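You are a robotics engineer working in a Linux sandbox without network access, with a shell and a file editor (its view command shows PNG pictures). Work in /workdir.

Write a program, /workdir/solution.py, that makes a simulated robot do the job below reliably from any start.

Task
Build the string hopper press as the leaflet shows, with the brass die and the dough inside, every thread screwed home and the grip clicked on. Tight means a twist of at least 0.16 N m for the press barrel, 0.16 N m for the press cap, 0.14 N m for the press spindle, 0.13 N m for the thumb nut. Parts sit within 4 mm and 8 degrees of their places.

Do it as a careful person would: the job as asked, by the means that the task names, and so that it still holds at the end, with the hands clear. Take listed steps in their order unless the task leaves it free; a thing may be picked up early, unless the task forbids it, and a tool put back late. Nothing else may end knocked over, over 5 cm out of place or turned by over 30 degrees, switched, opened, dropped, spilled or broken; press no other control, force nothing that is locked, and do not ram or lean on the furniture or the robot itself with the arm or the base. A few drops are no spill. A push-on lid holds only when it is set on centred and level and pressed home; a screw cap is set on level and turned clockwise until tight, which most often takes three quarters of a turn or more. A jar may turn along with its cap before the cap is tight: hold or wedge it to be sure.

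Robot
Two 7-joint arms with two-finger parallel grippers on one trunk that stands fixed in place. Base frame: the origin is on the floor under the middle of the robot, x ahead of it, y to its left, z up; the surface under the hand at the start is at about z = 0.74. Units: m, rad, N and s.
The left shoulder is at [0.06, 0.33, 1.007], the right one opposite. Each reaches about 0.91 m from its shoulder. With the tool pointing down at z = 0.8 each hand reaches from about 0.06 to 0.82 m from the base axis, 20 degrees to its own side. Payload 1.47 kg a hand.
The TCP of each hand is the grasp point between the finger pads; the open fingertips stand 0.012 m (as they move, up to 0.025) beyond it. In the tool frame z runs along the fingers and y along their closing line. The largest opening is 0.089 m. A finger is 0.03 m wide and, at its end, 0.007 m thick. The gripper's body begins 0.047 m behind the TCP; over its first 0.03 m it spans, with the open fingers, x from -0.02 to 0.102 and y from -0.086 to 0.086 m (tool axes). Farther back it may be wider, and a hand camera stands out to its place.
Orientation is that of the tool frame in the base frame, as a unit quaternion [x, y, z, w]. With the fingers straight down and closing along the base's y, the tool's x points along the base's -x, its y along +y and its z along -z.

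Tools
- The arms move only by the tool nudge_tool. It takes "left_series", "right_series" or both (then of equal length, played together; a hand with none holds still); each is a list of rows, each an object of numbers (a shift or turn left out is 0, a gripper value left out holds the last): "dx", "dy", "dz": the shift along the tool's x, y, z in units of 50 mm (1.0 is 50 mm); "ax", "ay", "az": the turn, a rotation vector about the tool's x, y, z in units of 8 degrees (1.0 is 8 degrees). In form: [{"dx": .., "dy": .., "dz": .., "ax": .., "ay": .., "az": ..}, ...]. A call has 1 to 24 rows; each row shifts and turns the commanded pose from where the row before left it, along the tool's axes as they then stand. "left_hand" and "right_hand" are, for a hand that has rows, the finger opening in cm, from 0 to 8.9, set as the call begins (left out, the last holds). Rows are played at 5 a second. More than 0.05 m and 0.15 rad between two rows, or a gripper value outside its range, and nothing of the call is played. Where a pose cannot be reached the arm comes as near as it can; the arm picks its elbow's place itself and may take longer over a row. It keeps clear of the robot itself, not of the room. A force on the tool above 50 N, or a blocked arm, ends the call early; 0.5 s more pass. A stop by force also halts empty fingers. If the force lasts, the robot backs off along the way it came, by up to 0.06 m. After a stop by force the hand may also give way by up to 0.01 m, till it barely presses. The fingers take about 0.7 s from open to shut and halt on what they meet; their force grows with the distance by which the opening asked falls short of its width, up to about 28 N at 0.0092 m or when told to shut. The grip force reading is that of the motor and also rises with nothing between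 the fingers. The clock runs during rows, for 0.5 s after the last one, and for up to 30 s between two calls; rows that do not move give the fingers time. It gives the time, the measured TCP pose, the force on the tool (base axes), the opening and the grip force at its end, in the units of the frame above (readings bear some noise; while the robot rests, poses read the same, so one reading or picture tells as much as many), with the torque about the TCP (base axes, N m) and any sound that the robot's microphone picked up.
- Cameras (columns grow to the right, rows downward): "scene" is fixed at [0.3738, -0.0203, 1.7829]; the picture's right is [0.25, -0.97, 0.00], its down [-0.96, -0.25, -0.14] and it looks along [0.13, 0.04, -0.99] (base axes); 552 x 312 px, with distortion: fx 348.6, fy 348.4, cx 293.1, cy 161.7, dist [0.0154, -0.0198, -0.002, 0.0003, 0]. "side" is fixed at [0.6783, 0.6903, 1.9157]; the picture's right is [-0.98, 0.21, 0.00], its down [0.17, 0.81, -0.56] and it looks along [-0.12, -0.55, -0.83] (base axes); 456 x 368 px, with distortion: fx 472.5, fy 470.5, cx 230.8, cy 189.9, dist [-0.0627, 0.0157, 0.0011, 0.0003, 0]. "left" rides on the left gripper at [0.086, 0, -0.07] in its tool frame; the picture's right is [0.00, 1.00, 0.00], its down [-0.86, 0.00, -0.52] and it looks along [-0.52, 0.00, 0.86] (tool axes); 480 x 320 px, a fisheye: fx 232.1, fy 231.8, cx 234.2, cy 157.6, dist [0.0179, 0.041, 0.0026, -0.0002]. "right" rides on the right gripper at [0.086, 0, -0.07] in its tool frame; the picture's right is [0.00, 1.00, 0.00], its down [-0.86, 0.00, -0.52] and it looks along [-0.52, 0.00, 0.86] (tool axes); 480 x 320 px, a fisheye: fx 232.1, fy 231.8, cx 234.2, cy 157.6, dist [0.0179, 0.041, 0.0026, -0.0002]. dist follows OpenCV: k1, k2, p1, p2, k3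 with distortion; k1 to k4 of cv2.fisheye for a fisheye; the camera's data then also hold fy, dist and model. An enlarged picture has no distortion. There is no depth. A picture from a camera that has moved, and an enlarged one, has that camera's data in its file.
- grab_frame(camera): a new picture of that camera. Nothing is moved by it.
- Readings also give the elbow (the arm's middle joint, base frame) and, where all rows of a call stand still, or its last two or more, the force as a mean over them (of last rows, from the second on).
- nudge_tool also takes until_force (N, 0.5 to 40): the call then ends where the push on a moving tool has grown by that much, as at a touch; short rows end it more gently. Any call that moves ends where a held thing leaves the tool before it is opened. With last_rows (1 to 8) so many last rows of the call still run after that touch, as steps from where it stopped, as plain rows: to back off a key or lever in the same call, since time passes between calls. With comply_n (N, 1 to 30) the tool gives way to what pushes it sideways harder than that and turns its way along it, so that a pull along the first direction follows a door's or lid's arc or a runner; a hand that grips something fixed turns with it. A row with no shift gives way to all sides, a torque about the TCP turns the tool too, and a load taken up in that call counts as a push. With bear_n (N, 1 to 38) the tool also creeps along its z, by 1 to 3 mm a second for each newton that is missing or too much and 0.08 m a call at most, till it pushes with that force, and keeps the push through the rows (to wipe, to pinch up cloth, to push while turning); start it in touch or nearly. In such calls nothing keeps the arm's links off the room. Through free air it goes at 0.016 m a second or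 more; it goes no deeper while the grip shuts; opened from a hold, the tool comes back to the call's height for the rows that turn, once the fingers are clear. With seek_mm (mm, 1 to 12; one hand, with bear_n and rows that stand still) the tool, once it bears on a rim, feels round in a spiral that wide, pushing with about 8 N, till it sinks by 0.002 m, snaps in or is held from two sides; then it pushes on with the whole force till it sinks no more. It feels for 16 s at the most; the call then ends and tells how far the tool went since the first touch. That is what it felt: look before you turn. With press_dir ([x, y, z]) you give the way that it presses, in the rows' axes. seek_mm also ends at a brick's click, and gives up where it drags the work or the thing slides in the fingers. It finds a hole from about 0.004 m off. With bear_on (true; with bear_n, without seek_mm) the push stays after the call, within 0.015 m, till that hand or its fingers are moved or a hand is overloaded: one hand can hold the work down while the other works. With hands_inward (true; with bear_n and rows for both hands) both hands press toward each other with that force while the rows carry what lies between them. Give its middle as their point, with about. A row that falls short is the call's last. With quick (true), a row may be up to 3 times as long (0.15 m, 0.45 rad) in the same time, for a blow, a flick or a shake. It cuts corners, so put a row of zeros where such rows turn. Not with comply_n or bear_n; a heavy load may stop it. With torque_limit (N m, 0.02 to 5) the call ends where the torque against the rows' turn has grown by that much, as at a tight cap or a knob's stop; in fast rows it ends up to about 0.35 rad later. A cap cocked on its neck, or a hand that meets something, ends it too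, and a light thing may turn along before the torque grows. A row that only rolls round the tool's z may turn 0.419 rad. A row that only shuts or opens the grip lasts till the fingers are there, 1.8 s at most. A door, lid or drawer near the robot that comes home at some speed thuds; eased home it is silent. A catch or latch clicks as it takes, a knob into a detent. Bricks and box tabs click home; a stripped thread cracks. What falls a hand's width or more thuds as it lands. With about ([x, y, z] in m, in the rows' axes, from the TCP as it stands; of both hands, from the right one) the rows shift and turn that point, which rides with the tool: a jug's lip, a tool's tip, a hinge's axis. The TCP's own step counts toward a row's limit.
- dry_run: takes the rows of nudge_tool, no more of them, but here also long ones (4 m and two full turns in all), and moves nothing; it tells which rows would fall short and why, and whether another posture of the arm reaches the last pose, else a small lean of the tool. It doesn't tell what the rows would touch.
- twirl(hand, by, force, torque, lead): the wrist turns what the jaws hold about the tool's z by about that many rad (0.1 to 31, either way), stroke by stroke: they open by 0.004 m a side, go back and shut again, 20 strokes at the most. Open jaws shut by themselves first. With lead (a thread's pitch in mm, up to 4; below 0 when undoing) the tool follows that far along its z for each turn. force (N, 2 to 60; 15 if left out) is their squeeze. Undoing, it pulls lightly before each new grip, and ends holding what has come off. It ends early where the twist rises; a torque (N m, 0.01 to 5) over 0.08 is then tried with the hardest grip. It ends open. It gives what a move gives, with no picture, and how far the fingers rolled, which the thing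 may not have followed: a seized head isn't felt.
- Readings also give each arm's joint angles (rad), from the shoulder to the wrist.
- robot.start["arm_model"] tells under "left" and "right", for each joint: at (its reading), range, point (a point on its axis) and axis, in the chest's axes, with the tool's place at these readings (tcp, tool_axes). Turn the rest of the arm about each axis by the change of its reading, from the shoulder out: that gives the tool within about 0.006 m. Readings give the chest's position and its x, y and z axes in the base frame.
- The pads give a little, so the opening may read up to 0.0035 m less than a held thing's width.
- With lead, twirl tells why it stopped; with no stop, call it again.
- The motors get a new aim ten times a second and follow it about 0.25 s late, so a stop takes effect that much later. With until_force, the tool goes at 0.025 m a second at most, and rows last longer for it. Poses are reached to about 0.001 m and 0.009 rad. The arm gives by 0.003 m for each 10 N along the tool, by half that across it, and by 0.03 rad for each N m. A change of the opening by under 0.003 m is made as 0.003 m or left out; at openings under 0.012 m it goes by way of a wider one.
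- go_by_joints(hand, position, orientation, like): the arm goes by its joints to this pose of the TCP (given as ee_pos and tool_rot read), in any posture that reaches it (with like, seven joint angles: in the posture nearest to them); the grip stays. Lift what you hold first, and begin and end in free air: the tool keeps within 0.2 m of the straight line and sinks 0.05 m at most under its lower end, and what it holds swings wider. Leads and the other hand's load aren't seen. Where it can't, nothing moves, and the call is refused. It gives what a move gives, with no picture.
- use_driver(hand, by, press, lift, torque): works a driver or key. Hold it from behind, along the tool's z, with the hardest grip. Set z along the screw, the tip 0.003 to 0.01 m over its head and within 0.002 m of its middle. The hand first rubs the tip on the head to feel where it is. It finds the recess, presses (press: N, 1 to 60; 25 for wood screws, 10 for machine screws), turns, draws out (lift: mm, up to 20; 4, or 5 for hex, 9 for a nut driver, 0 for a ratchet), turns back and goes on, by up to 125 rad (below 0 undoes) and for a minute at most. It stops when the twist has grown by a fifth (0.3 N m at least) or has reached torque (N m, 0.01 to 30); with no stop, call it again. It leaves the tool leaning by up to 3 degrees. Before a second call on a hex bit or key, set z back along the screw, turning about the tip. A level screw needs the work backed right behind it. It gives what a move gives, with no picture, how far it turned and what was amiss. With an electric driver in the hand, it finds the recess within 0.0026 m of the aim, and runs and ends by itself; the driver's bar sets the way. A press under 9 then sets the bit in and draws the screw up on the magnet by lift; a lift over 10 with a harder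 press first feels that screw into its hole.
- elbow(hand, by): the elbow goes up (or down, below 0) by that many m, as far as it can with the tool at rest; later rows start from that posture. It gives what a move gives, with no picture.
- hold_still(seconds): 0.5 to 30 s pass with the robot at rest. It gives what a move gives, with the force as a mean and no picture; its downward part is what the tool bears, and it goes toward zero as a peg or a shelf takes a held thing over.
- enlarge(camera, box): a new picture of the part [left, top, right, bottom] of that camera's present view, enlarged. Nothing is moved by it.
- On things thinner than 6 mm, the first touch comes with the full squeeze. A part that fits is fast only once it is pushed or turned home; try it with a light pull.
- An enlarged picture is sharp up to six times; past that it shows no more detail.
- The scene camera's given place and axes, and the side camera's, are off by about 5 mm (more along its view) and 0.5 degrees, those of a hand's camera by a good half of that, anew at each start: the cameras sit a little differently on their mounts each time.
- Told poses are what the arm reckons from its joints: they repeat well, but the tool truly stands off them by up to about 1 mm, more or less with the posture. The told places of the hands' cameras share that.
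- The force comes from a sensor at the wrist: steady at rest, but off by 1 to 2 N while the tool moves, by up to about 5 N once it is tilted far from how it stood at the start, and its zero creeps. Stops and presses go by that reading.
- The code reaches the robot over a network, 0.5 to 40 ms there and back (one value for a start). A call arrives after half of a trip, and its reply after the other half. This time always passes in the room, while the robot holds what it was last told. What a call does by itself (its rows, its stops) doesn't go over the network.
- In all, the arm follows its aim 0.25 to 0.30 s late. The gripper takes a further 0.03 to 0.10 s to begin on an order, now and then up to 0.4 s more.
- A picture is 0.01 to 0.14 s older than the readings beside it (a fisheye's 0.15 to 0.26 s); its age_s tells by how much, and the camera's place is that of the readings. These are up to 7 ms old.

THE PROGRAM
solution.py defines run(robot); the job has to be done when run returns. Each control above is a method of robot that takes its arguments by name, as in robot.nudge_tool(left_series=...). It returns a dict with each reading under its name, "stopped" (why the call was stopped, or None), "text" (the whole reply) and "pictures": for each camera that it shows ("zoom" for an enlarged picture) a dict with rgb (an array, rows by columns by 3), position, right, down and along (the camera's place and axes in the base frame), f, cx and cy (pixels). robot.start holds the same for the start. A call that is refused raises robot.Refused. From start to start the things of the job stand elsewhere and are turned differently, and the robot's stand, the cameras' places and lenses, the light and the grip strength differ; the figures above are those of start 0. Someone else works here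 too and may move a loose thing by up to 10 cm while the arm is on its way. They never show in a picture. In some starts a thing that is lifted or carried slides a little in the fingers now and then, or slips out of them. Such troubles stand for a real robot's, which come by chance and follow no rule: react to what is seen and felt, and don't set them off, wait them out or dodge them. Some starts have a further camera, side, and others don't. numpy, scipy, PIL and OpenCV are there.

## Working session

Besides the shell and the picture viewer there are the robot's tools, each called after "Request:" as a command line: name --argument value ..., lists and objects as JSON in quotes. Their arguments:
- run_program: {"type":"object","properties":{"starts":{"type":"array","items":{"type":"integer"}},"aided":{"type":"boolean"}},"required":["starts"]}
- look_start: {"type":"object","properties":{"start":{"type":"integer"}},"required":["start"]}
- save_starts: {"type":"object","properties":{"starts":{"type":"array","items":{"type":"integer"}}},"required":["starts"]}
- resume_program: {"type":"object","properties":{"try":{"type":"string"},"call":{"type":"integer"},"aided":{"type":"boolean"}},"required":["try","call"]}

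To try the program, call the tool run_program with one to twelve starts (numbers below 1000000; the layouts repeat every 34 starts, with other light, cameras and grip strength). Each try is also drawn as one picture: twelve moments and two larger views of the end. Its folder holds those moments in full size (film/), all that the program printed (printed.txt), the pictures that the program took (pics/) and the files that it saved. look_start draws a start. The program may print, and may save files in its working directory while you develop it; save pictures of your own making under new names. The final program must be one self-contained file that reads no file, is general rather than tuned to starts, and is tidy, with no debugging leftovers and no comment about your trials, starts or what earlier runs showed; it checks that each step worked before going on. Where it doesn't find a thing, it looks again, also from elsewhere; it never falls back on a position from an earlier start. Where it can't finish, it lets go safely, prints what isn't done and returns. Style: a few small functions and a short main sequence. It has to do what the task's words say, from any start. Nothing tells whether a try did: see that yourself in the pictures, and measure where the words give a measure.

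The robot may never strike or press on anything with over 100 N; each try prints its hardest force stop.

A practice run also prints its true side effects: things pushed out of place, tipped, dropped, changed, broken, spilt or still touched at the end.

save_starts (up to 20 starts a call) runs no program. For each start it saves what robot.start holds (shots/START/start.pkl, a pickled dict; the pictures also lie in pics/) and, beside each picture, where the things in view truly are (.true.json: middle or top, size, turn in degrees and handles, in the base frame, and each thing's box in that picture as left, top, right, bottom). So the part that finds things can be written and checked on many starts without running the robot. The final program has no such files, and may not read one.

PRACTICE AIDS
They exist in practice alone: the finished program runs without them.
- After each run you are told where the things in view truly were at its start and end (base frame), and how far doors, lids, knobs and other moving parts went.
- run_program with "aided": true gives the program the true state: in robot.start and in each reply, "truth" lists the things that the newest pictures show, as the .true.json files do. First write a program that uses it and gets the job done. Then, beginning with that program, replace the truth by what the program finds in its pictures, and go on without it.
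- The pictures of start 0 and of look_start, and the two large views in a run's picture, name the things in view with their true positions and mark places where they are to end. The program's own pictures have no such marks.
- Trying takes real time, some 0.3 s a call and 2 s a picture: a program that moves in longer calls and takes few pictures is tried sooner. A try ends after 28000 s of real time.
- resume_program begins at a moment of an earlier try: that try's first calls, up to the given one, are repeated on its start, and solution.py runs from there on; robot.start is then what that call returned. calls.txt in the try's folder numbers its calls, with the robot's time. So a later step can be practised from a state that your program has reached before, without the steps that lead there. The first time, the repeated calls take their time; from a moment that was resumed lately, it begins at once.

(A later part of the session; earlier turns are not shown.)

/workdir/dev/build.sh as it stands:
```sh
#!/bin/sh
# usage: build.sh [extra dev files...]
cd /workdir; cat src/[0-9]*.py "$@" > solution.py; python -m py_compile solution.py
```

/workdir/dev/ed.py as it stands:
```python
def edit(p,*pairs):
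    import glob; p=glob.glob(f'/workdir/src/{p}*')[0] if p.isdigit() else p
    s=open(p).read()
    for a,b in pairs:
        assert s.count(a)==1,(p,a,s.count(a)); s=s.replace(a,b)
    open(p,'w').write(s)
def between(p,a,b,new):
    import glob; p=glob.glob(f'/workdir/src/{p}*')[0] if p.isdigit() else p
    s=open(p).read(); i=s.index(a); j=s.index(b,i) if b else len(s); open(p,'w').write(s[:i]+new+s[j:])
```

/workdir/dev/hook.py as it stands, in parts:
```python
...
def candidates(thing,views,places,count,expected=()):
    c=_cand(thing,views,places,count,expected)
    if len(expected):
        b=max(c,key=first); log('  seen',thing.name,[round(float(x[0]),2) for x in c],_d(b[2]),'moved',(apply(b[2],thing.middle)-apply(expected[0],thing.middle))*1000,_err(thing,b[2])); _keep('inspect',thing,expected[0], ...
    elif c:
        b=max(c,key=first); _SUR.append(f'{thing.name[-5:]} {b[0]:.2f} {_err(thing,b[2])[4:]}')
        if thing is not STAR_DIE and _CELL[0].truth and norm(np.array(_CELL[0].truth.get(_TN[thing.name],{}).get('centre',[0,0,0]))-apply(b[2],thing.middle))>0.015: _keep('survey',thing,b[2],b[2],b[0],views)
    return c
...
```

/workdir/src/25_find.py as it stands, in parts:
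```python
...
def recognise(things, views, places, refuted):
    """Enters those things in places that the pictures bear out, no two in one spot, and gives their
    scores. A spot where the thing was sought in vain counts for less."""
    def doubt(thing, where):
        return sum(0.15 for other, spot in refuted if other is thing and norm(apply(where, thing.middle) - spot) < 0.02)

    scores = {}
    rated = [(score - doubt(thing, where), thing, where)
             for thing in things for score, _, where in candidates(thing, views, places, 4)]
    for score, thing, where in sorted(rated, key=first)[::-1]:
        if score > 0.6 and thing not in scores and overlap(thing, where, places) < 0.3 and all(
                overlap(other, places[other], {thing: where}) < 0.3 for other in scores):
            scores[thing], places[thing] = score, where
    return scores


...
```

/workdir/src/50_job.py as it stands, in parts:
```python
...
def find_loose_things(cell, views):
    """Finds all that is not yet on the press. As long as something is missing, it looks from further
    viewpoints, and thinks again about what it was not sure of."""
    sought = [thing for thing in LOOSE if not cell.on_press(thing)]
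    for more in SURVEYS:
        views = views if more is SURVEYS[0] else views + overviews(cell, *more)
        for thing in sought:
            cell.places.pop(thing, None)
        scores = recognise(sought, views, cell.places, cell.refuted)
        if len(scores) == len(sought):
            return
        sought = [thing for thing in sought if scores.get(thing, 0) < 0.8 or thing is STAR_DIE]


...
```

Request:
run_program --starts '[70,72,73,74,75,76,77]' --aided true

```text
start 70: the program ran to its end; ended at 1276 s after 540 calls; force stops 0; side effects: none; picture: runs/044_start70/film.png
truly, at the start (base frame, m): press stand middle [0.655, -0.011, 0.796], turned -90.0 degrees; brass die middle [0.579, 0.123, 0.757], turned 98.0 degrees; rice dough roll middle [0.67, 0.287, 0.772], turned -155.0 degrees; press piston middle [0.641, 0.155, 0.76], turned -98.0 degrees; press crank middle [0.558, -0.226, 0.762], turned 32.0 degrees; press barrel middle [0.726, 0.144, 0.777], turned 64.0 degrees; press cap middle [0.645, -0.151, 0.767], turned 90.0 degrees; press spindle middle [0.788, 0.114, 0.762], turned -63.0 degrees; thumb nut middle [0.626, -0.278, 0.759], turned 170.0 degrees; crank grip middle [0.74, -0.343, 0.751], turned -21.0 degrees; steel star die middle [0.566, 0.224, 0.757], turned 90.0 degrees; beech board middle [0.655, -0.011, 0.757], turned -90.0 degrees
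truly, at the end (base frame, m): press stand middle [0.607, -0.028, 0.796], turned -90.0 degrees; brass die middle [0.607, -0.028, 0.843], turned 97.0 degrees; rice dough roll middle [0.606, -0.026, 0.872], turned 176.0 degrees; press piston middle [0.608, -0.028, 0.904], turned -49.0 degrees; press crank middle [0.582, -0.015, 0.979], turned 151.0 degrees; press barrel middle [0.607, -0.028, 0.873], turned -63.0 degrees; press cap middle [0.607, -0.028, 0.92], turned 104.0 degrees; press spindle middle [0.607, -0.028, 0.953], turned -118.0 degrees; thumb nut middle [0.607, -0.028, 0.988], turned 160.0 degrees; crank grip middle [0.556, 0.0, 0.992], turned -103.0 degrees
[109s #66] Trouble: the brass die is not where it was
[437s #226] Trouble: stopped (left hand): the held thing left the tool; the commanded pose is now the measured one
[932s #417] Trouble: stopped in row 5 (right hand): the held thing left the tool; the commanded pose is now the measured one

start 72: the program ran to its end; ended at 1120 s after 476 calls; force stops 0; side effects: none; picture: runs/044_start72/film.png
truly, at the start (base frame, m): press stand middle [0.614, 0.118, 0.796], turned -90.0 degrees; brass die middle [0.508, 0.257, 0.757], turned -153.0 degrees; rice dough roll middle [0.687, 0.439, 0.762], turned 16.0 degrees; press piston middle [0.61, 0.258, 0.76], turned 90.0 degrees; press crank middle [0.657, -0.24, 0.752], turned 135.0 degrees; press barrel middle [0.7, 0.258, 0.792], turned 90.0 degrees; press cap middle [0.604, -0.022, 0.767], turned 90.0 degrees; press spindle middle [0.609, -0.079, 0.762], turned -37.0 degrees; thumb nut middle [0.741, -0.16, 0.759], turned 11.0 degrees; crank grip middle [0.64, -0.142, 0.761], turned 28.0 degrees; steel star die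 middle [0.525, 0.354, 0.757], turned 90.0 degrees; beech board middle [0.614, 0.118, 0.757], turned -90.0 degrees
truly, at the end (base frame, m): press stand middle [0.538, 0.081, 0.796], turned -91.0 degrees; brass die middle [0.538, 0.082, 0.843], turned -153.0 degrees; rice dough roll middle [0.539, 0.083, 0.872], turned -47.0 degrees; press piston middle [0.538, 0.082, 0.904], turned 70.0 degrees; press crank middle [0.51, 0.077, 0.979], turned -172.0 degrees; press barrel middle [0.538, 0.081, 0.873], turned 73.0 degrees; press cap middle [0.538, 0.081, 0.92], turned 87.0 degrees; press spindle middle [0.538, 0.081, 0.953], turned -81.0 degrees; thumb nut middle [0.538, 0.081, 0.988], turned 15.0 degrees; crank grip middle [0.481, 0.073, 0.992], turned 113.0 degrees
[719s #311] Trouble: the crank is not where it was

start 73: the program ran to its end; ended at 1119 s after 440 calls; force stops 0; side effects: none; picture: runs/044_start73/film.png
truly, at the start (base frame, m): press stand middle [0.625, -0.012, 0.796], turned 178.0 degrees; brass die middle [0.551, 0.155, 0.757], turned -146.0 degrees; rice dough roll middle [0.7, 0.294, 0.772], turned 107.0 degrees; press piston middle [0.73, 0.218, 0.76], turned 126.0 degrees; press crank middle [0.452, -0.186, 0.758], turned 100.0 degrees; press barrel middle [0.711, 0.13, 0.777], turned 147.0 degrees; press cap middle [0.618, -0.215, 0.767], turned -15.0 degrees; press spindle middle [0.726, -0.166, 0.762], turned 5.0 degrees; thumb nut middle [0.712, -0.289, 0.759], turned -116.0 degrees; crank grip middle [0.546, -0.278, 0.761], turned -24.0 degrees; steel star die middle [0.523, 0.238, 0.757], turned 90.0 degrees; beech board middle [0.613, 0.003, 0.757], turned -90.0 degrees; string hopper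 press leaflet middle [0.883, 0.003, 0.873], turned -90.0 degrees
truly, at the end (base frame, m): press stand middle [0.606, -0.025, 0.796], turned 177.0 degrees; brass die middle [0.606, -0.025, 0.843], turned -128.0 degrees; rice dough roll middle [0.608, -0.025, 0.872], turned 90.0 degrees; press piston middle [0.606, -0.025, 0.904], turned 84.0 degrees; press crank middle [0.591, -0.001, 0.979], turned 121.0 degrees; press barrel middle [0.606, -0.025, 0.873], turned -160.0 degrees; press cap middle [0.606, -0.025, 0.92], turned 15.0 degrees; press spindle middle [0.606, -0.025, 0.953], turned 122.0 degrees; thumb nut middle [0.606, -0.025, 0.988], turned -105.0 degrees; crank grip middle [0.575, 0.024, 0.992], turned 140.0 degrees

start 74: the program ran to its end; ended at 1301 s after 571 calls; force stops 0; side effects: none; picture: runs/044_start74/film.png
truly, at the start (base frame, m): press stand middle [0.651, 0.005, 0.796], turned -7.0 degrees; brass die middle [0.471, 0.154, 0.757], turned -161.0 degrees; rice dough roll middle [0.603, 0.23, 0.772], turned 86.0 degrees; press piston middle [0.634, 0.142, 0.76], turned 54.0 degrees; press crank middle [0.502, -0.133, 0.762], turned -72.0 degrees; press barrel middle [0.724, 0.169, 0.777], turned 125.0 degrees; press cap middle [0.615, -0.161, 0.767], turned 11.0 degrees; press spindle middle [0.689, -0.114, 0.762], turned -173.0 degrees; thumb nut middle [0.535, -0.217, 0.759], turned 1.0 degrees; crank grip middle [0.563, -0.326, 0.751], turned 43.0 degrees; steel star die middle [0.523, 0.238, 0.757], turned 90.0 degrees; beech board middle [0.613, 0.003, 0.757], turned -90.0 degrees
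truly, at the end (base frame, m): press stand middle [0.603, -0.02, 0.796], turned -6.0 degrees; brass die middle [0.603, -0.02, 0.843], turned -173.0 degrees; rice dough roll middle [0.604, -0.021, 0.872], turned 30.0 degrees; press piston middle [0.603, -0.019, 0.904], turned 14.0 degrees; press crank middle [0.576, -0.012, 0.979], turned 164.0 degrees; press barrel middle [0.603, -0.02, 0.873], turned -131.0 degrees; press cap middle [0.603, -0.02, 0.92], turned -3.0 degrees; press spindle middle [0.603, -0.02, 0.953], turned 79.0 degrees; thumb nut middle [0.603, -0.02, 0.988], turned 41.0 degrees; crank grip middle [0.547, -0.004, 0.992], turned -67.0 degrees
[141s #90] Trouble: stopped in row 5 (left hand): the held thing left the tool; the commanded pose is now the measured one
[474s #262] Trouble: stopped (right hand): the held thing left the tool; the commanded pose is now the measured one
[950s #446] Trouble: the fingers missed the thumb nut

start 75: the program ran to its end; ended at 1203 s after 495 calls; force stops 0; side effects: none; picture: runs/044_start75/film.png
truly, at the start (base frame, m): press stand middle [0.688, 0.049, 0.796], turned 85.0 degrees; brass die middle [0.58, 0.238, 0.757], turned -90.0 degrees; rice dough roll middle [0.721, 0.353, 0.772], turned 45.0 degrees; press piston middle [0.653, 0.179, 0.76], turned 160.0 degrees; press crank middle [0.506, 0.232, 0.759], turned 58.0 degrees; press barrel middle [0.751, 0.209, 0.792], turned 89.0 degrees; press cap middle [0.673, -0.092, 0.767], turned 24.0 degrees; press spindle middle [0.799, -0.081, 0.761], turned 6.0 degrees; thumb nut middle [0.61, -0.262, 0.749], turned 166.0 degrees; crank grip middle [0.737, -0.279, 0.751], turned 96.0 degrees; steel star die middle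 [0.577, 0.307, 0.757], turned 89.0 degrees; beech board middle [0.663, 0.07, 0.757], turned -91.0 degrees
truly, at the end (base frame, m): press stand middle [0.592, 0.007, 0.796], turned 88.0 degrees; brass die middle [0.591, 0.007, 0.843], turned -93.0 degrees; rice dough roll middle [0.592, 0.008, 0.872], turned 28.0 degrees; press piston middle [0.592, 0.006, 0.904], turned 134.0 degrees; press crank middle [0.575, 0.03, 0.979], turned 126.0 degrees; press barrel middle [0.592, 0.007, 0.873], turned 80.0 degrees; press cap middle [0.592, 0.007, 0.92], turned 28.0 degrees; press spindle middle [0.592, 0.007, 0.953], turned -53.0 degrees; thumb nut middle [0.592, 0.007, 0.988], turned -143.0 degrees; crank grip middle [0.557, 0.054, 0.992], turned -66.0 degrees
[117s #72] Trouble: the fingers missed the brass die

start 76: the program ran to its end; ended at 1205 s after 506 calls; force stops 0; side effects: none; picture: runs/044_start76/film.png
truly, at the start (base frame, m): press stand middle [0.663, 0.003, 0.796], turned -90.0 degrees; brass die middle [0.516, 0.16, 0.757], turned 99.0 degrees; rice dough roll middle [0.71, 0.266, 0.772], turned -157.0 degrees; press piston middle [0.678, 0.133, 0.76], turned 131.0 degrees; press crank middle [0.501, -0.204, 0.756], turned -89.0 degrees; press barrel middle [0.764, 0.172, 0.777], turned 35.0 degrees; press cap middle [0.666, -0.131, 0.767], turned 118.0 degrees; press spindle middle [0.776, -0.091, 0.762], turned -87.0 degrees; thumb nut middle [0.647, -0.337, 0.749], turned -61.0 degrees; crank grip middle [0.554, -0.138, 0.761], turned 110.0 degrees; beech board middle [0.663, 0.003, 0.757], turned -90.0 degrees
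truly, at the end (base frame, m): press stand middle [0.605, -0.024, 0.796], turned -81.0 degrees; brass die middle [0.604, -0.024, 0.843], turned 41.0 degrees; rice dough roll middle [0.605, -0.024, 0.872], turned -155.0 degrees; press piston middle [0.604, -0.024, 0.904], turned 111.0 degrees; press crank middle [0.58, -0.036, 0.979], turned -155.0 degrees; press barrel middle [0.605, -0.024, 0.873], turned -106.0 degrees; press cap middle [0.605, -0.024, 0.92], turned 116.0 degrees; press spindle middle [0.605, -0.024, 0.953], turned -64.0 degrees; thumb nut middle [0.605, -0.024, 0.988], turned -61.0 degrees; crank grip middle [0.553, -0.049, 0.992], turned 120.0 degrees

start 77: the program ran to its end; ended at 1399 s after 586 calls; force stops 0; side effects: none; picture: runs/044_start77/film.png
truly, at the start (base frame, m): press stand middle [0.663, 0.003, 0.796], turned -90.0 degrees; brass die middle [0.586, 0.133, 0.757], turned -80.0 degrees; rice dough roll middle [0.719, 0.357, 0.76], turned 1.0 degrees; press piston middle [0.791, 0.037, 0.76], turned -41.0 degrees; press crank middle [0.645, -0.227, 0.762], turned 87.0 degrees; press barrel middle [0.742, 0.196, 0.777], turned -60.0 degrees; press cap middle [0.683, -0.123, 0.767], turned 96.0 degrees; press spindle middle [0.795, -0.081, 0.762], turned -175.0 degrees; thumb nut middle [0.566, -0.261, 0.759], turned 168.0 degrees; crank grip middle [0.802, -0.23, 0.761], turned -115.0 degrees; steel star die middle [0.573, 0.238, 0.757], turned 90.0 degrees; beech board middle [0.663, 0.003, 0.757], turned -90.0 degrees
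truly, at the end (base frame, m): press stand middle [0.608, -0.024, 0.796], turned -91.0 degrees; brass die middle [0.608, -0.025, 0.843], turned -117.0 degrees; rice dough roll middle [0.608, -0.024, 0.872], turned 58.0 degrees; press piston middle [0.608, -0.024, 0.904], turned -78.0 degrees; press crank middle [0.588, -0.003, 0.979], turned 132.0 degrees; press barrel middle [0.608, -0.024, 0.873], turned 75.0 degrees; press cap middle [0.608, -0.024, 0.92], turned 99.0 degrees; press spindle middle [0.608, -0.024, 0.952], turned -137.0 degrees; thumb nut middle [0.608, -0.024, 0.988], turned 134.0 degrees; crank grip middle [0.569, 0.019, 0.992], turned -112.0 degrees
[699s #330] Trouble: the spindle is not where it was
```

```bash
cd /workdir; grep -h -E "ODD|refused" runs/044_*/log.txt | cut -c1-250; cat dev/ctx.sh; sh dev/ctx.sh 4 044_start72 044_start74 044_start75 044_start77 | cut -c1-200; grep -h -A7 "plan_hold.*brass die" runs/044*/log.txt | grep -E "lower|seek|grasp" | cut -c1-100; grep -h seek runs/044*/log.txt | cut -c1-200
```

```text
[1128s #453] refused go_by_joints it found no way there; nothing moved
[826s #391] refused go_by_joints it found no way there; nothing moved
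#!/bin/sh
# context before each Trouble: ctx.sh N runs...
n=$1; shift
for r in "$@"; do echo "== $r"; grep -B$n "PRINT" /workdir/runs/$r/log.txt | cut -c1-230; done
== 044_start72
[709s #307]   seen crank [1.07, 0.45, 0.47, 0.57, 0.42, 0.39, 0.55, 1.07, 1.07, 1.07, 0.63, 0.63, 0.62] [ 676.7 -260.2  739.4] tilt 0.1 yaw 135 moved [-0.5 -0.9 -0.9] ERR [-0.3  0.1 -1.1]
[709s #307] plan_hold right crank cost 2.7 w 21/33 lean 0 slant 0 tip [0. 0. 3.] cpu 3
[709s #307] plan_seat right [537.3  82.  966.8] tilt 0.0 yaw -171 cpu 0
[719s #311]   fit approach crank -0.08 moved [ 0.4 -0.2  0. ] turned [ 0.  -0.   0.1] ERR [54.1 10.9 -1.1]
[719s #311] PRINT Trouble: the crank is not where it was [88.0, 33.3]
== 044_start74
[124s #82] plan_seat left [602.8 -19.6 837.7] tilt 0.0 yaw 60 cpu 0
[135s #86]   fit approach brass die 0.96 moved [ 0.2 -0.4 -0. ] turned [-0. -0. -0.] ERR [ 0.3 -0.2  0. ]
[140s #89] grasp left w 47.3 f 28.2 cpu 0
[141s #90]   stop nudge_tool stopped in row 5 (left hand): the held thing left the tool; the commanded pose is now the measured one
[141s #90] PRINT Trouble: stopped in row 5 (left hand): the held thing left the tool; the commanded pose is now the measured one [0.0, 87.5]
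--
[473s #261] plan_seat right [602.6 -20.1 908.7] tilt 0.0 yaw -24 cpu 0
[473s #261] set_on right
[474s #262]   stop go_by_joints stopped (right hand): the held thing left the tool; the commanded pose is now the measured one
[474s #262]    ['heard: thud']
[474s #262] PRINT Trouble: stopped (right hand): the held thing left the tool; the commanded pose is now the measured one [88.0, 0.0]
--
[932s #437]   seen thumb nut [0.81, 0.47, 0.8, 0.4, 0.41, 0.41, 0.43, 0.81, 0.81, 0.81, 0.42, 0.42, 0.42] [ 534.3 -216.4  749.7] tilt 0.1 yaw -16 moved [0.2 0.6 0.5] ERR [ 0.3  0.6 -0.4]
[932s #437] plan_hold right thumb nut cost 2.2 w 22/34 lean 0 slant 0 tip [0.  0.  3.2] cpu 6
[932s #437] plan_seat right [602.5 -19.4 984.7] tilt 0.0 yaw 63 cpu 0
[945s #442]   fit approach thumb nut 0.68 moved [-0.2 -0.1 -0. ] turned [ 0. -0.  0.] ERR [ 0.1  0.5 -0.4]
[950s #446] PRINT Trouble: the fingers missed the thumb nut [87.5, 34.0]
== 044_start75
[101s #64]   seen brass die [0.97, 0.65, 0.61, 0.61, 0.96, 0.26, 0.65, 0.97, 0.97, 0.97, 0.65, 0.65, 0.65] [579.  237.8 749.1] tilt 0.1 yaw -1 moved [-1.1 -0.5 -0.1] ERR [-0.  -0.2 -0.9]
[101s #64] plan_hold left brass die cost 1.4 w 48/60 lean 0 slant 0 tip [-0.  -0.   4.2] cpu 5
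[101s #64] plan_seat left [591.9   7.9 837.5] tilt 0.0 yaw -30 cpu 0
[111s #68]   fit approach brass die 0.92 moved [0.2 0.  0.1] turned [-0.1 -0.   0. ] ERR [ 0.2 -0.2 -0.9]
[117s #72] PRINT Trouble: the fingers missed the brass die [59.8, 88.7]
== 044_start77
[694s #324]   upright cap 0.88 [607.5 -23.8 903.5] tilt 0.1 yaw 27 ERR [0.5 0.2 0.3]
[694s #324] mount spindle
[699s #330]   seen spindle [-0.54, -0.44, -0.42, -0.4, -0.41] [ 610.   -23.5 1005.9] tilt 178.0 yaw -12 moved [1.2 0.2 3.4] ERR [-186.3   60.4  206.3]
[699s #330]   upright spindle -0.01 [607.4 -24.  928.8] tilt 0.0 yaw 58 ERR [-187.6   60.   204.4]
[699s #330] PRINT Trouble: the spindle is not where it was [87.6, 87.6]
[171s #93] grasp left w 47.2 f 27.7 cpu 0
[116s #71] grasp left w 47.7 f 26.7 cpu 0
[124s #73] grasp left w 46.8 f 27.9 cpu 0
[140s #89] grasp left w 47.3 f 28.2 cpu 0
[193s #116] grasp left w 47.5 f 27.7 cpu 0
[176s #98] grasp left w 47.3 f 27.1 cpu 0
[158s #105] grasp left w 47.7 f 21.6 cpu 0
[290s #147] grasp left w 47.2 f 27.5 cpu 0
[704s #343]   seek ['the left tool went since the first touch: [-0.0007, 0.0007, 0.0]']
[888s #392]   seek ['the right tool went since the first touch: [-0.0001, -0.0001, -0.0092]']
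[1219s #506]   seek ['the right tool went since the first touch: [0.0012, 0.0004, -0.0128]']
[562s #275]   seek ['the right tool went since the first touch: [-0.0005, 0.0007, 0.0]']
[1065s #443]   seek ['the right tool went since the first touch: [0.0011, -0.002, -0.0121]']
[602s #273]   seek ['the right tool went since the first touch: [-0.0005, 0.0003, -0.0003]']
[1065s #409]   seek ['the right tool went since the first touch: [-0.0004, -0.0002, -0.0133]']
[722s #372]   seek ['the left tool went since the first touch: [-0.0002, -0.0006, -0.0084]']
[1010s #483]   seek ['the right tool went since the first touch: [-0.0007, 0.0, -0.004]']
[1247s #539]   seek ['the right tool went since the first touch: [0.001, 0.0003, -0.0129]']
[244s #141]   seek ['the left tool went since the first touch: [0.0002, 0.0009, -0.0041]']
[800s #347]   seek ['the left tool went since the first touch: [0.0012, 0.0, -0.0077]']
[904s #404]   seek ['the right tool went since the first touch: [0.0004, -0.0004, -0.0042]']
[1148s #464]   seek ['the right tool went since the first touch: [0.0002, -0.0002, -0.0135]']
[249s #151]   seek ['the left tool went since the first touch: [0.0026, 0.0016, 0.0007]']
[267s #162]   seek ['the left tool went since the first touch: [0.0004, 0.0004, -0.0039]']
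[666s #327]   seek ['the right tool went since the first touch: [0.0019, -0.0007, 0.0]']
[1142s #469]   seek ['the right tool went since the first touch: [-0.0008, 0.0004, -0.0133]']
[858s #401]   seek ['the left tool went since the first touch: [0.0029, 0.0001, -0.0001]']
[874s #412]   seek ['the left tool went since the first touch: [0.0005, -0.0001, -0.0089]']
[1068s #463]   seek ['the right tool went since the first touch: [0.0005, 0.0013, -0.0002]']
[1347s #554]   seek ['the right tool went since the first touch: [0.0002, 0.0005, -0.0128]']
```

```bash
cd /workdir && grep -A12 "#446\] PRINT" runs/044_start74/log.txt | cut -c1-200; sed -n 440,448p runs/044_start74/calls.txt; echo; grep -A10 "#72\] PRINT" runs/044_start75/log.txt | cut -c1-200; sed -n 66,74p runs/044_start75/calls.txt; echo; grep -E "recognise|spindle|survey" runs/044_start77/log.txt | head -24| cut -c1-420; grep -B3 -A3 refused runs/044_*/log.txt | cut -c1-200
```

```text
[950s #446] PRINT Trouble: the fingers missed the thumb nut [87.5, 34.0]
[950s #446] clear_hands
[955s #448] survey
[966s #458] find_stand 0.93@[603. -20.] 0.93@[603. -20.] 0.93@[603. -20.] 0.93@[603. -20.] 0.93@[603. -20.]ERR [-0.1  0.3 -0.3] cpu 1
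[966s #458] recognise b nut 0.78 [ 1.7  0.2 -0.5]; grip 0.89 [ 2.6 -1.   2. ]; r die 0.90  FOUND ['star die', 'grip', 'thumb nut'] cpu 2
[966s #458] mount thumb nut
[974s #464]   seen thumb nut [0.55, 0.46, 0.51, 0.79, 0.54, 0.38, 0.37, 0.79, 0.79, 0.79, 0.34, 0.34, 0.34] [ 600.1 -241.   749.3] tilt 0.3 yaw 1 moved [-1.6  0.8 -0.3] ERR [ 0.1  0.9 -0.8]
[974s #464] plan_hold right thumb nut cost 2.5 w 22/34 lean 0 slant 0 tip [-0.   0.   3.2] cpu 4
[974s #464] plan_seat right [602.5 -19.4 984.7] tilt 0.0 yaw 63 cpu 0
[987s #469]   fit approach thumb nut 0.69 moved [-0.1  0.3  0. ] turned [-0.  0.  0.] ERR [ 0.1  1.2 -0.8]
[991s #472] grasp right w 21.6 f 27.6 cpu 0
[994s #473] plan_seat right [602.5 -19.4 984.7] tilt 0.0 yaw 63 cpu 0
[994s #473] set_on right
440 943.8 s go_by_joints
441 944.6 s nudge_tool
442 944.6 s enlarge
443 945.4 s nudge_tool
444 947.6 s nudge_tool
445 948.9 s nudge_tool
446 950.1 s nudge_tool
447 952.6 s nudge_tool
448 954.6 s go_by_joints

[117s #72] PRINT Trouble: the fingers missed the brass die [59.8, 88.7]
[117s #72] clear_hands
[122s #74] survey
[134s #84] find_stand 1.07@[592.   8.] 0.12@[552.  62.] 1.07@[592.   8.] 1.07@[592.   8.]ERR [-0.3  1.3 -0.5] cpu 1
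[134s #84] recognise s die 0.83 [-0.8  2.7  5.2]; arrel 1.08 [ 0.1  1.4 -0.8]; dough 0.91 [1.2 4.5 5.4]; iston 1.03 [ 0.2  1.3 -0.3]; cap 1.12 [-0.1  0.4 -1.6]; indle 0.84 [ 0.6  0.6 -1.4]; crank 1.08
[134s #84] mount brass die
[162s #91]   seen brass die [0.59, 0.94, 0.11, 0.61, 0.45, 0.58, 0.62, 0.94, 0.94, 0.94, 0.61, 0.61, 0.61] [567.1 155.2 749.7] tilt 0.1 yaw -1 moved [ 0.9 -2.5 -5.5] ERR [ 0.1  0.2 -0.3]
[162s #91] plan_hold left brass die cost 1.4 w 48/60 lean 0 slant 0 tip [0.  0.  4.2] cpu 3
[162s #91] plan_seat left [591.9   7.9 837.5] tilt 0.0 yaw 0 cpu 0
[171s #95]   fit approach brass die 0.93 moved [ 0.1  0.3 -0. ] turned [-0.  0.  0.] ERR [ 0.2  0.5 -0.3]
[176s #98] grasp left w 47.3 f 27.1 cpu 0
66 110.3 s go_by_joints
67 111.1 s nudge_tool
68 111.1 s enlarge
69 112.0 s nudge_tool
70 114.4 s nudge_tool
71 115.7 s nudge_tool
72 117.1 s nudge_tool
73 119.7 s nudge_tool
74 122.3 s go_by_joints

[56s #42] recognise s die 0.77 [-0.  -0.2  4.3]; arrel 0.88 [-0.3 -1.2  3.7]; dough 0.85 [-2.3 -2.6  5.1]; iston 1.00 [-1.8  0.3  4.5]; cap 1.05 [ 0.4  0.6 -0.4]; indle 0.74 [1.2 0.8 1. ]; crank 1.02 [ 0.2  0.5 -0.4]; b nut 0.89 [77.4  5.6 -2.1]; grip 0.86 [-1.  -0.   2.1]; r die 0.88  FOUND ['cap', 'crank', 'piston', 'barrel', 'star die', 'grip', 'dough', 'brass die', 'spindle'] cpu 20
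[93s #53] recognise s die 0.86 [-0.8 -0.4  2.3]; indle 0.69 [ 0.7  0.9 -0.3]; b nut 0.22 [76.1  6.5 -0.8]; r die 0.91  FOUND ['star die', 'brass die', 'spindle'] cpu 11
[112s #60] recognise indle 0.34 [-144.6   14.8   -4. ]; b nut 0.84 [ 0.   0.9 -1. ]; r die 0.91  FOUND ['star die', 'thumb nut'] cpu 12
[137s #70] recognise indle 0.34 [-141.2   13.5    0.2]; r die 0.90  FOUND ['star die'] cpu 12
[156s #77] recognise indle 0.34 [-141.2   13.5    0.2]; r die 0.90  FOUND ['star die'] cpu 12
[694s #324] mount spindle
[699s #330]   seen spindle [-0.54, -0.44, -0.42, -0.4, -0.41] [ 610.   -23.5 1005.9] tilt 178.0 yaw -12 moved [1.2 0.2 3.4] ERR [-186.3   60.4  206.3]
[699s #330]   upright spindle -0.01 [607.4 -24.  928.8] tilt 0.0 yaw 58 ERR [-187.6   60.   204.4]
[699s #330] PRINT Trouble: the spindle is not where it was [87.6, 87.6]
[705s #331] survey
[716s #341] recognise indle 0.75 [0.4 0.8 3.2]; crank 1.02 [-0.3  1.2  1.3]; b nut 0.92 [77.   6.9 -2.4]; grip 0.86 [3.1 0.3 4.1]; r die 0.92  FOUND ['crank', 'star die', 'grip', 'spindle'] cpu 6
[737s #351] recognise indle 0.71 [ 1.2 -0.   1.7]; b nut 0.63 [ 0.1 -0.3 -2.4]; r die 0.93  FOUND ['star die', 'spindle', 'thumb nut'] cpu 7
[737s #351] mount spindle
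[755s #358]   seen spindle [0.53, 0.39, 0.32, -0.2, 0.03, 0.17, 0.19, 0.52, 0.52, 0.52, 0.13, 0.2, 0.04, 0.53, 0.49, 0.5] [757.6 -86.9 757.6] tilt 81.5 yaw 98 moved [-1.5 -0.1 -0.6] ERR [-0.3 -0.2  1.1]
[755s #358] plan_hold right spindle cost 8.1 w 24/36 lean 23 slant 105 tip [-2.4 -5.1 55.8] cpu 6
[766s #359] plan_hold left spindle none cpu 8
[780s #363]   fit approach spindle 0.36 moved [-0.5  0.6 -0. ] turned [ 0.   0.  -0.5] ERR [-0.8  0.4  1.1]
[807s #380]   seen spindle [0.51, 0.23, 0.18, -0.05, 0.22, 0.29, 0.11, 0.51, 0.52, 0.53, 0.06, 0.11, 0.0, 0.51, 0.44, 0.48] [409.   87.7 744.9] tilt 79.8 yaw 65 moved [ 0.5 -1.  -1.5] ERR [ 0.3 -0.4 -0.5]
[814s #382] plan_hold left spindle cost 4.3 w 24/36 lean 5 slant 75 tip [-2.7 -7.2 43.9] cpu 2
[820s #386]   fit approach spindle 0.60 moved [-1.5  0.4 -0. ] turned [ 0.  -0.  -0.6] ERR [-1.2 -0.  -0.5]
[831s #395]   fit measure_load spindle 0.51 moved [-0.4 -0.2 -0.1] turned [-0.7  0.6 -0.1] ERR [-0.8 -1.1 -0.5] truth tilt 1
[862s #406]   fit measure_load spindle 0.52 moved [-0.2 -0.1 -0.1] turned [-1.5  2.6 -0. ] ERR [-0.3 -1.  -1.1] truth tilt 4
[886s #423]   seen spindle [0.76, 0.22, 0.73, 0.65, 0.65] [606.4 -24.4 926.8] tilt 0.2 yaw 138 moved [ 0.5  0.  -0.4] ERR [-1.7 -0.5 -0.6]
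[886s #423]   upright spindle 0.76 [606.2 -24.5 926.8] tilt 0.0 yaw -132 ERR [-1.8 -0.5 -0.5]
runs/044_start75/log.txt-[1124s #450] grasp right w 22.8 f 27.7 cpu 0
runs/044_start75/log.txt-[1126s #451] plan_seat right [552.3  50.1 977.6] tilt 0.0 yaw 42 cpu 0
runs/044_start75/log.txt-[1126s #451] set_on right
runs/044_start75/log.txt:[1128s #453] refused go_by_joints it found no way there; nothing moved
runs/044_start75/log.txt-[1137s #458]   fit measure_load grip 0.60 moved [ 0.5 -0.6 -0.1] turned [-2.6 -2.4  0. ] ERR [ 0.7 -0.7 -1.6] truth tilt 0
runs/044_start75/log.txt-[1137s #459]   fit measure_press crank 0.74 moved [ 0.1  0.  -0. ] turned [-0.  -0.   0.2] ERR [-0.8  0.3 -0.9]
runs/044_start75/log.txt-[1144s #463]   stop nudge_tool stopped in row 9 (right hand): the force on the tool changed
--
runs/044_start77/log.txt-[825s #389] grasp left w 24.1 f 27.5 cpu 0
runs/044_start77/log.txt-[826s #390] plan_seat left [607.5 -23.8 927.2] tilt 0.0 yaw 147 cpu 0
runs/044_start77/log.txt-[826s #390] set_on left
runs/044_start77/log.txt:[826s #391] refused go_by_joints it found no way there; nothing moved
runs/044_start77/log.txt-[831s #395]   fit measure_load spindle 0.51 moved [-0.4 -0.2 -0.1] turned [-0.7  0.6 -0.1] ERR [-0.8 -1.1 -0.5] truth tilt 1
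runs/044_start77/log.txt-[831s #396]   fit measure_press cap 0.88 moved [-1.5 -0.7 -0. ] turned [ 0. -0. -0.] ERR [-1.  -0.5  0.2]
runs/044_start77/log.txt-[840s #400]   stop nudge_tool stopped in row 11 (left hand): the force on the tool changed
```

```bash
cd /workdir && python - <<'E'
import sys; sys.path.insert(0,'dev')
from ed import *
edit('25',('''    """Enters those things in places that the pictures bear out, no two in one spot, and gives their
    scores. A spot where the thing was sought in vain counts for less."""''','''    """Keeps or enters in places those of the things that the pictures bear out, no two in one spot, and
    gives their scores. A spot where the thing was sought in vain counts for less."""'''),
("""    scores = {}
    rated = [(score - doubt(thing, where), thing, where)
             for thing in things for score, _, where in candidates(thing, views, places, 4)]
""","""    scores, last = {}, {thing: [places.pop(thing)] if thing in places else [] for thing in things}
    rated = [(score - doubt(thing, where), thing, where)
             for thing in things for score, _, where in candidates(thing, views, places, 4, last[thing])]
"""))
edit('50',("""        for thing in sought:
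            cell.places.pop(thing, None)
""",""))
edit('dev/hook.py',("    if len(expected):","    if count!=4:"))
E
sh dev/build.sh dev/hook.py; cat dev/t_survey.py
```

```text
import sys; sys.path.insert(0,'/workdir/dev')
from off import *
for r in RUNS[int(sys.argv[1])::2]:
    V,T,P,lenses=prepared(r); t=time.time()
    SC=recognise(LOOSE,V[:3],P,[]); F={k:P[k] for k in SC}; out=[]
    for n,part in NAMES.items():
        if part not in F: out.append(part.name[-5:]+' NONE'); continue
        w=F[part]; e=norm(apply(w,part.middle)-T[n]['centre'])*1000; dt=angle_between(w[:3,2],Z)/DEG-T[n]['tilt']
        out.append(f"{part.name[-5:]} {SC[part]:.2f}"+(f" e{e:.0f}" if e>4.5 else '')+(f" t{dt:+.0f}" if abs(dt)>12 else ''))
    print(r[-2:],' | '.join(out),f'{time.time()-t:.0f}s',flush=True)
```

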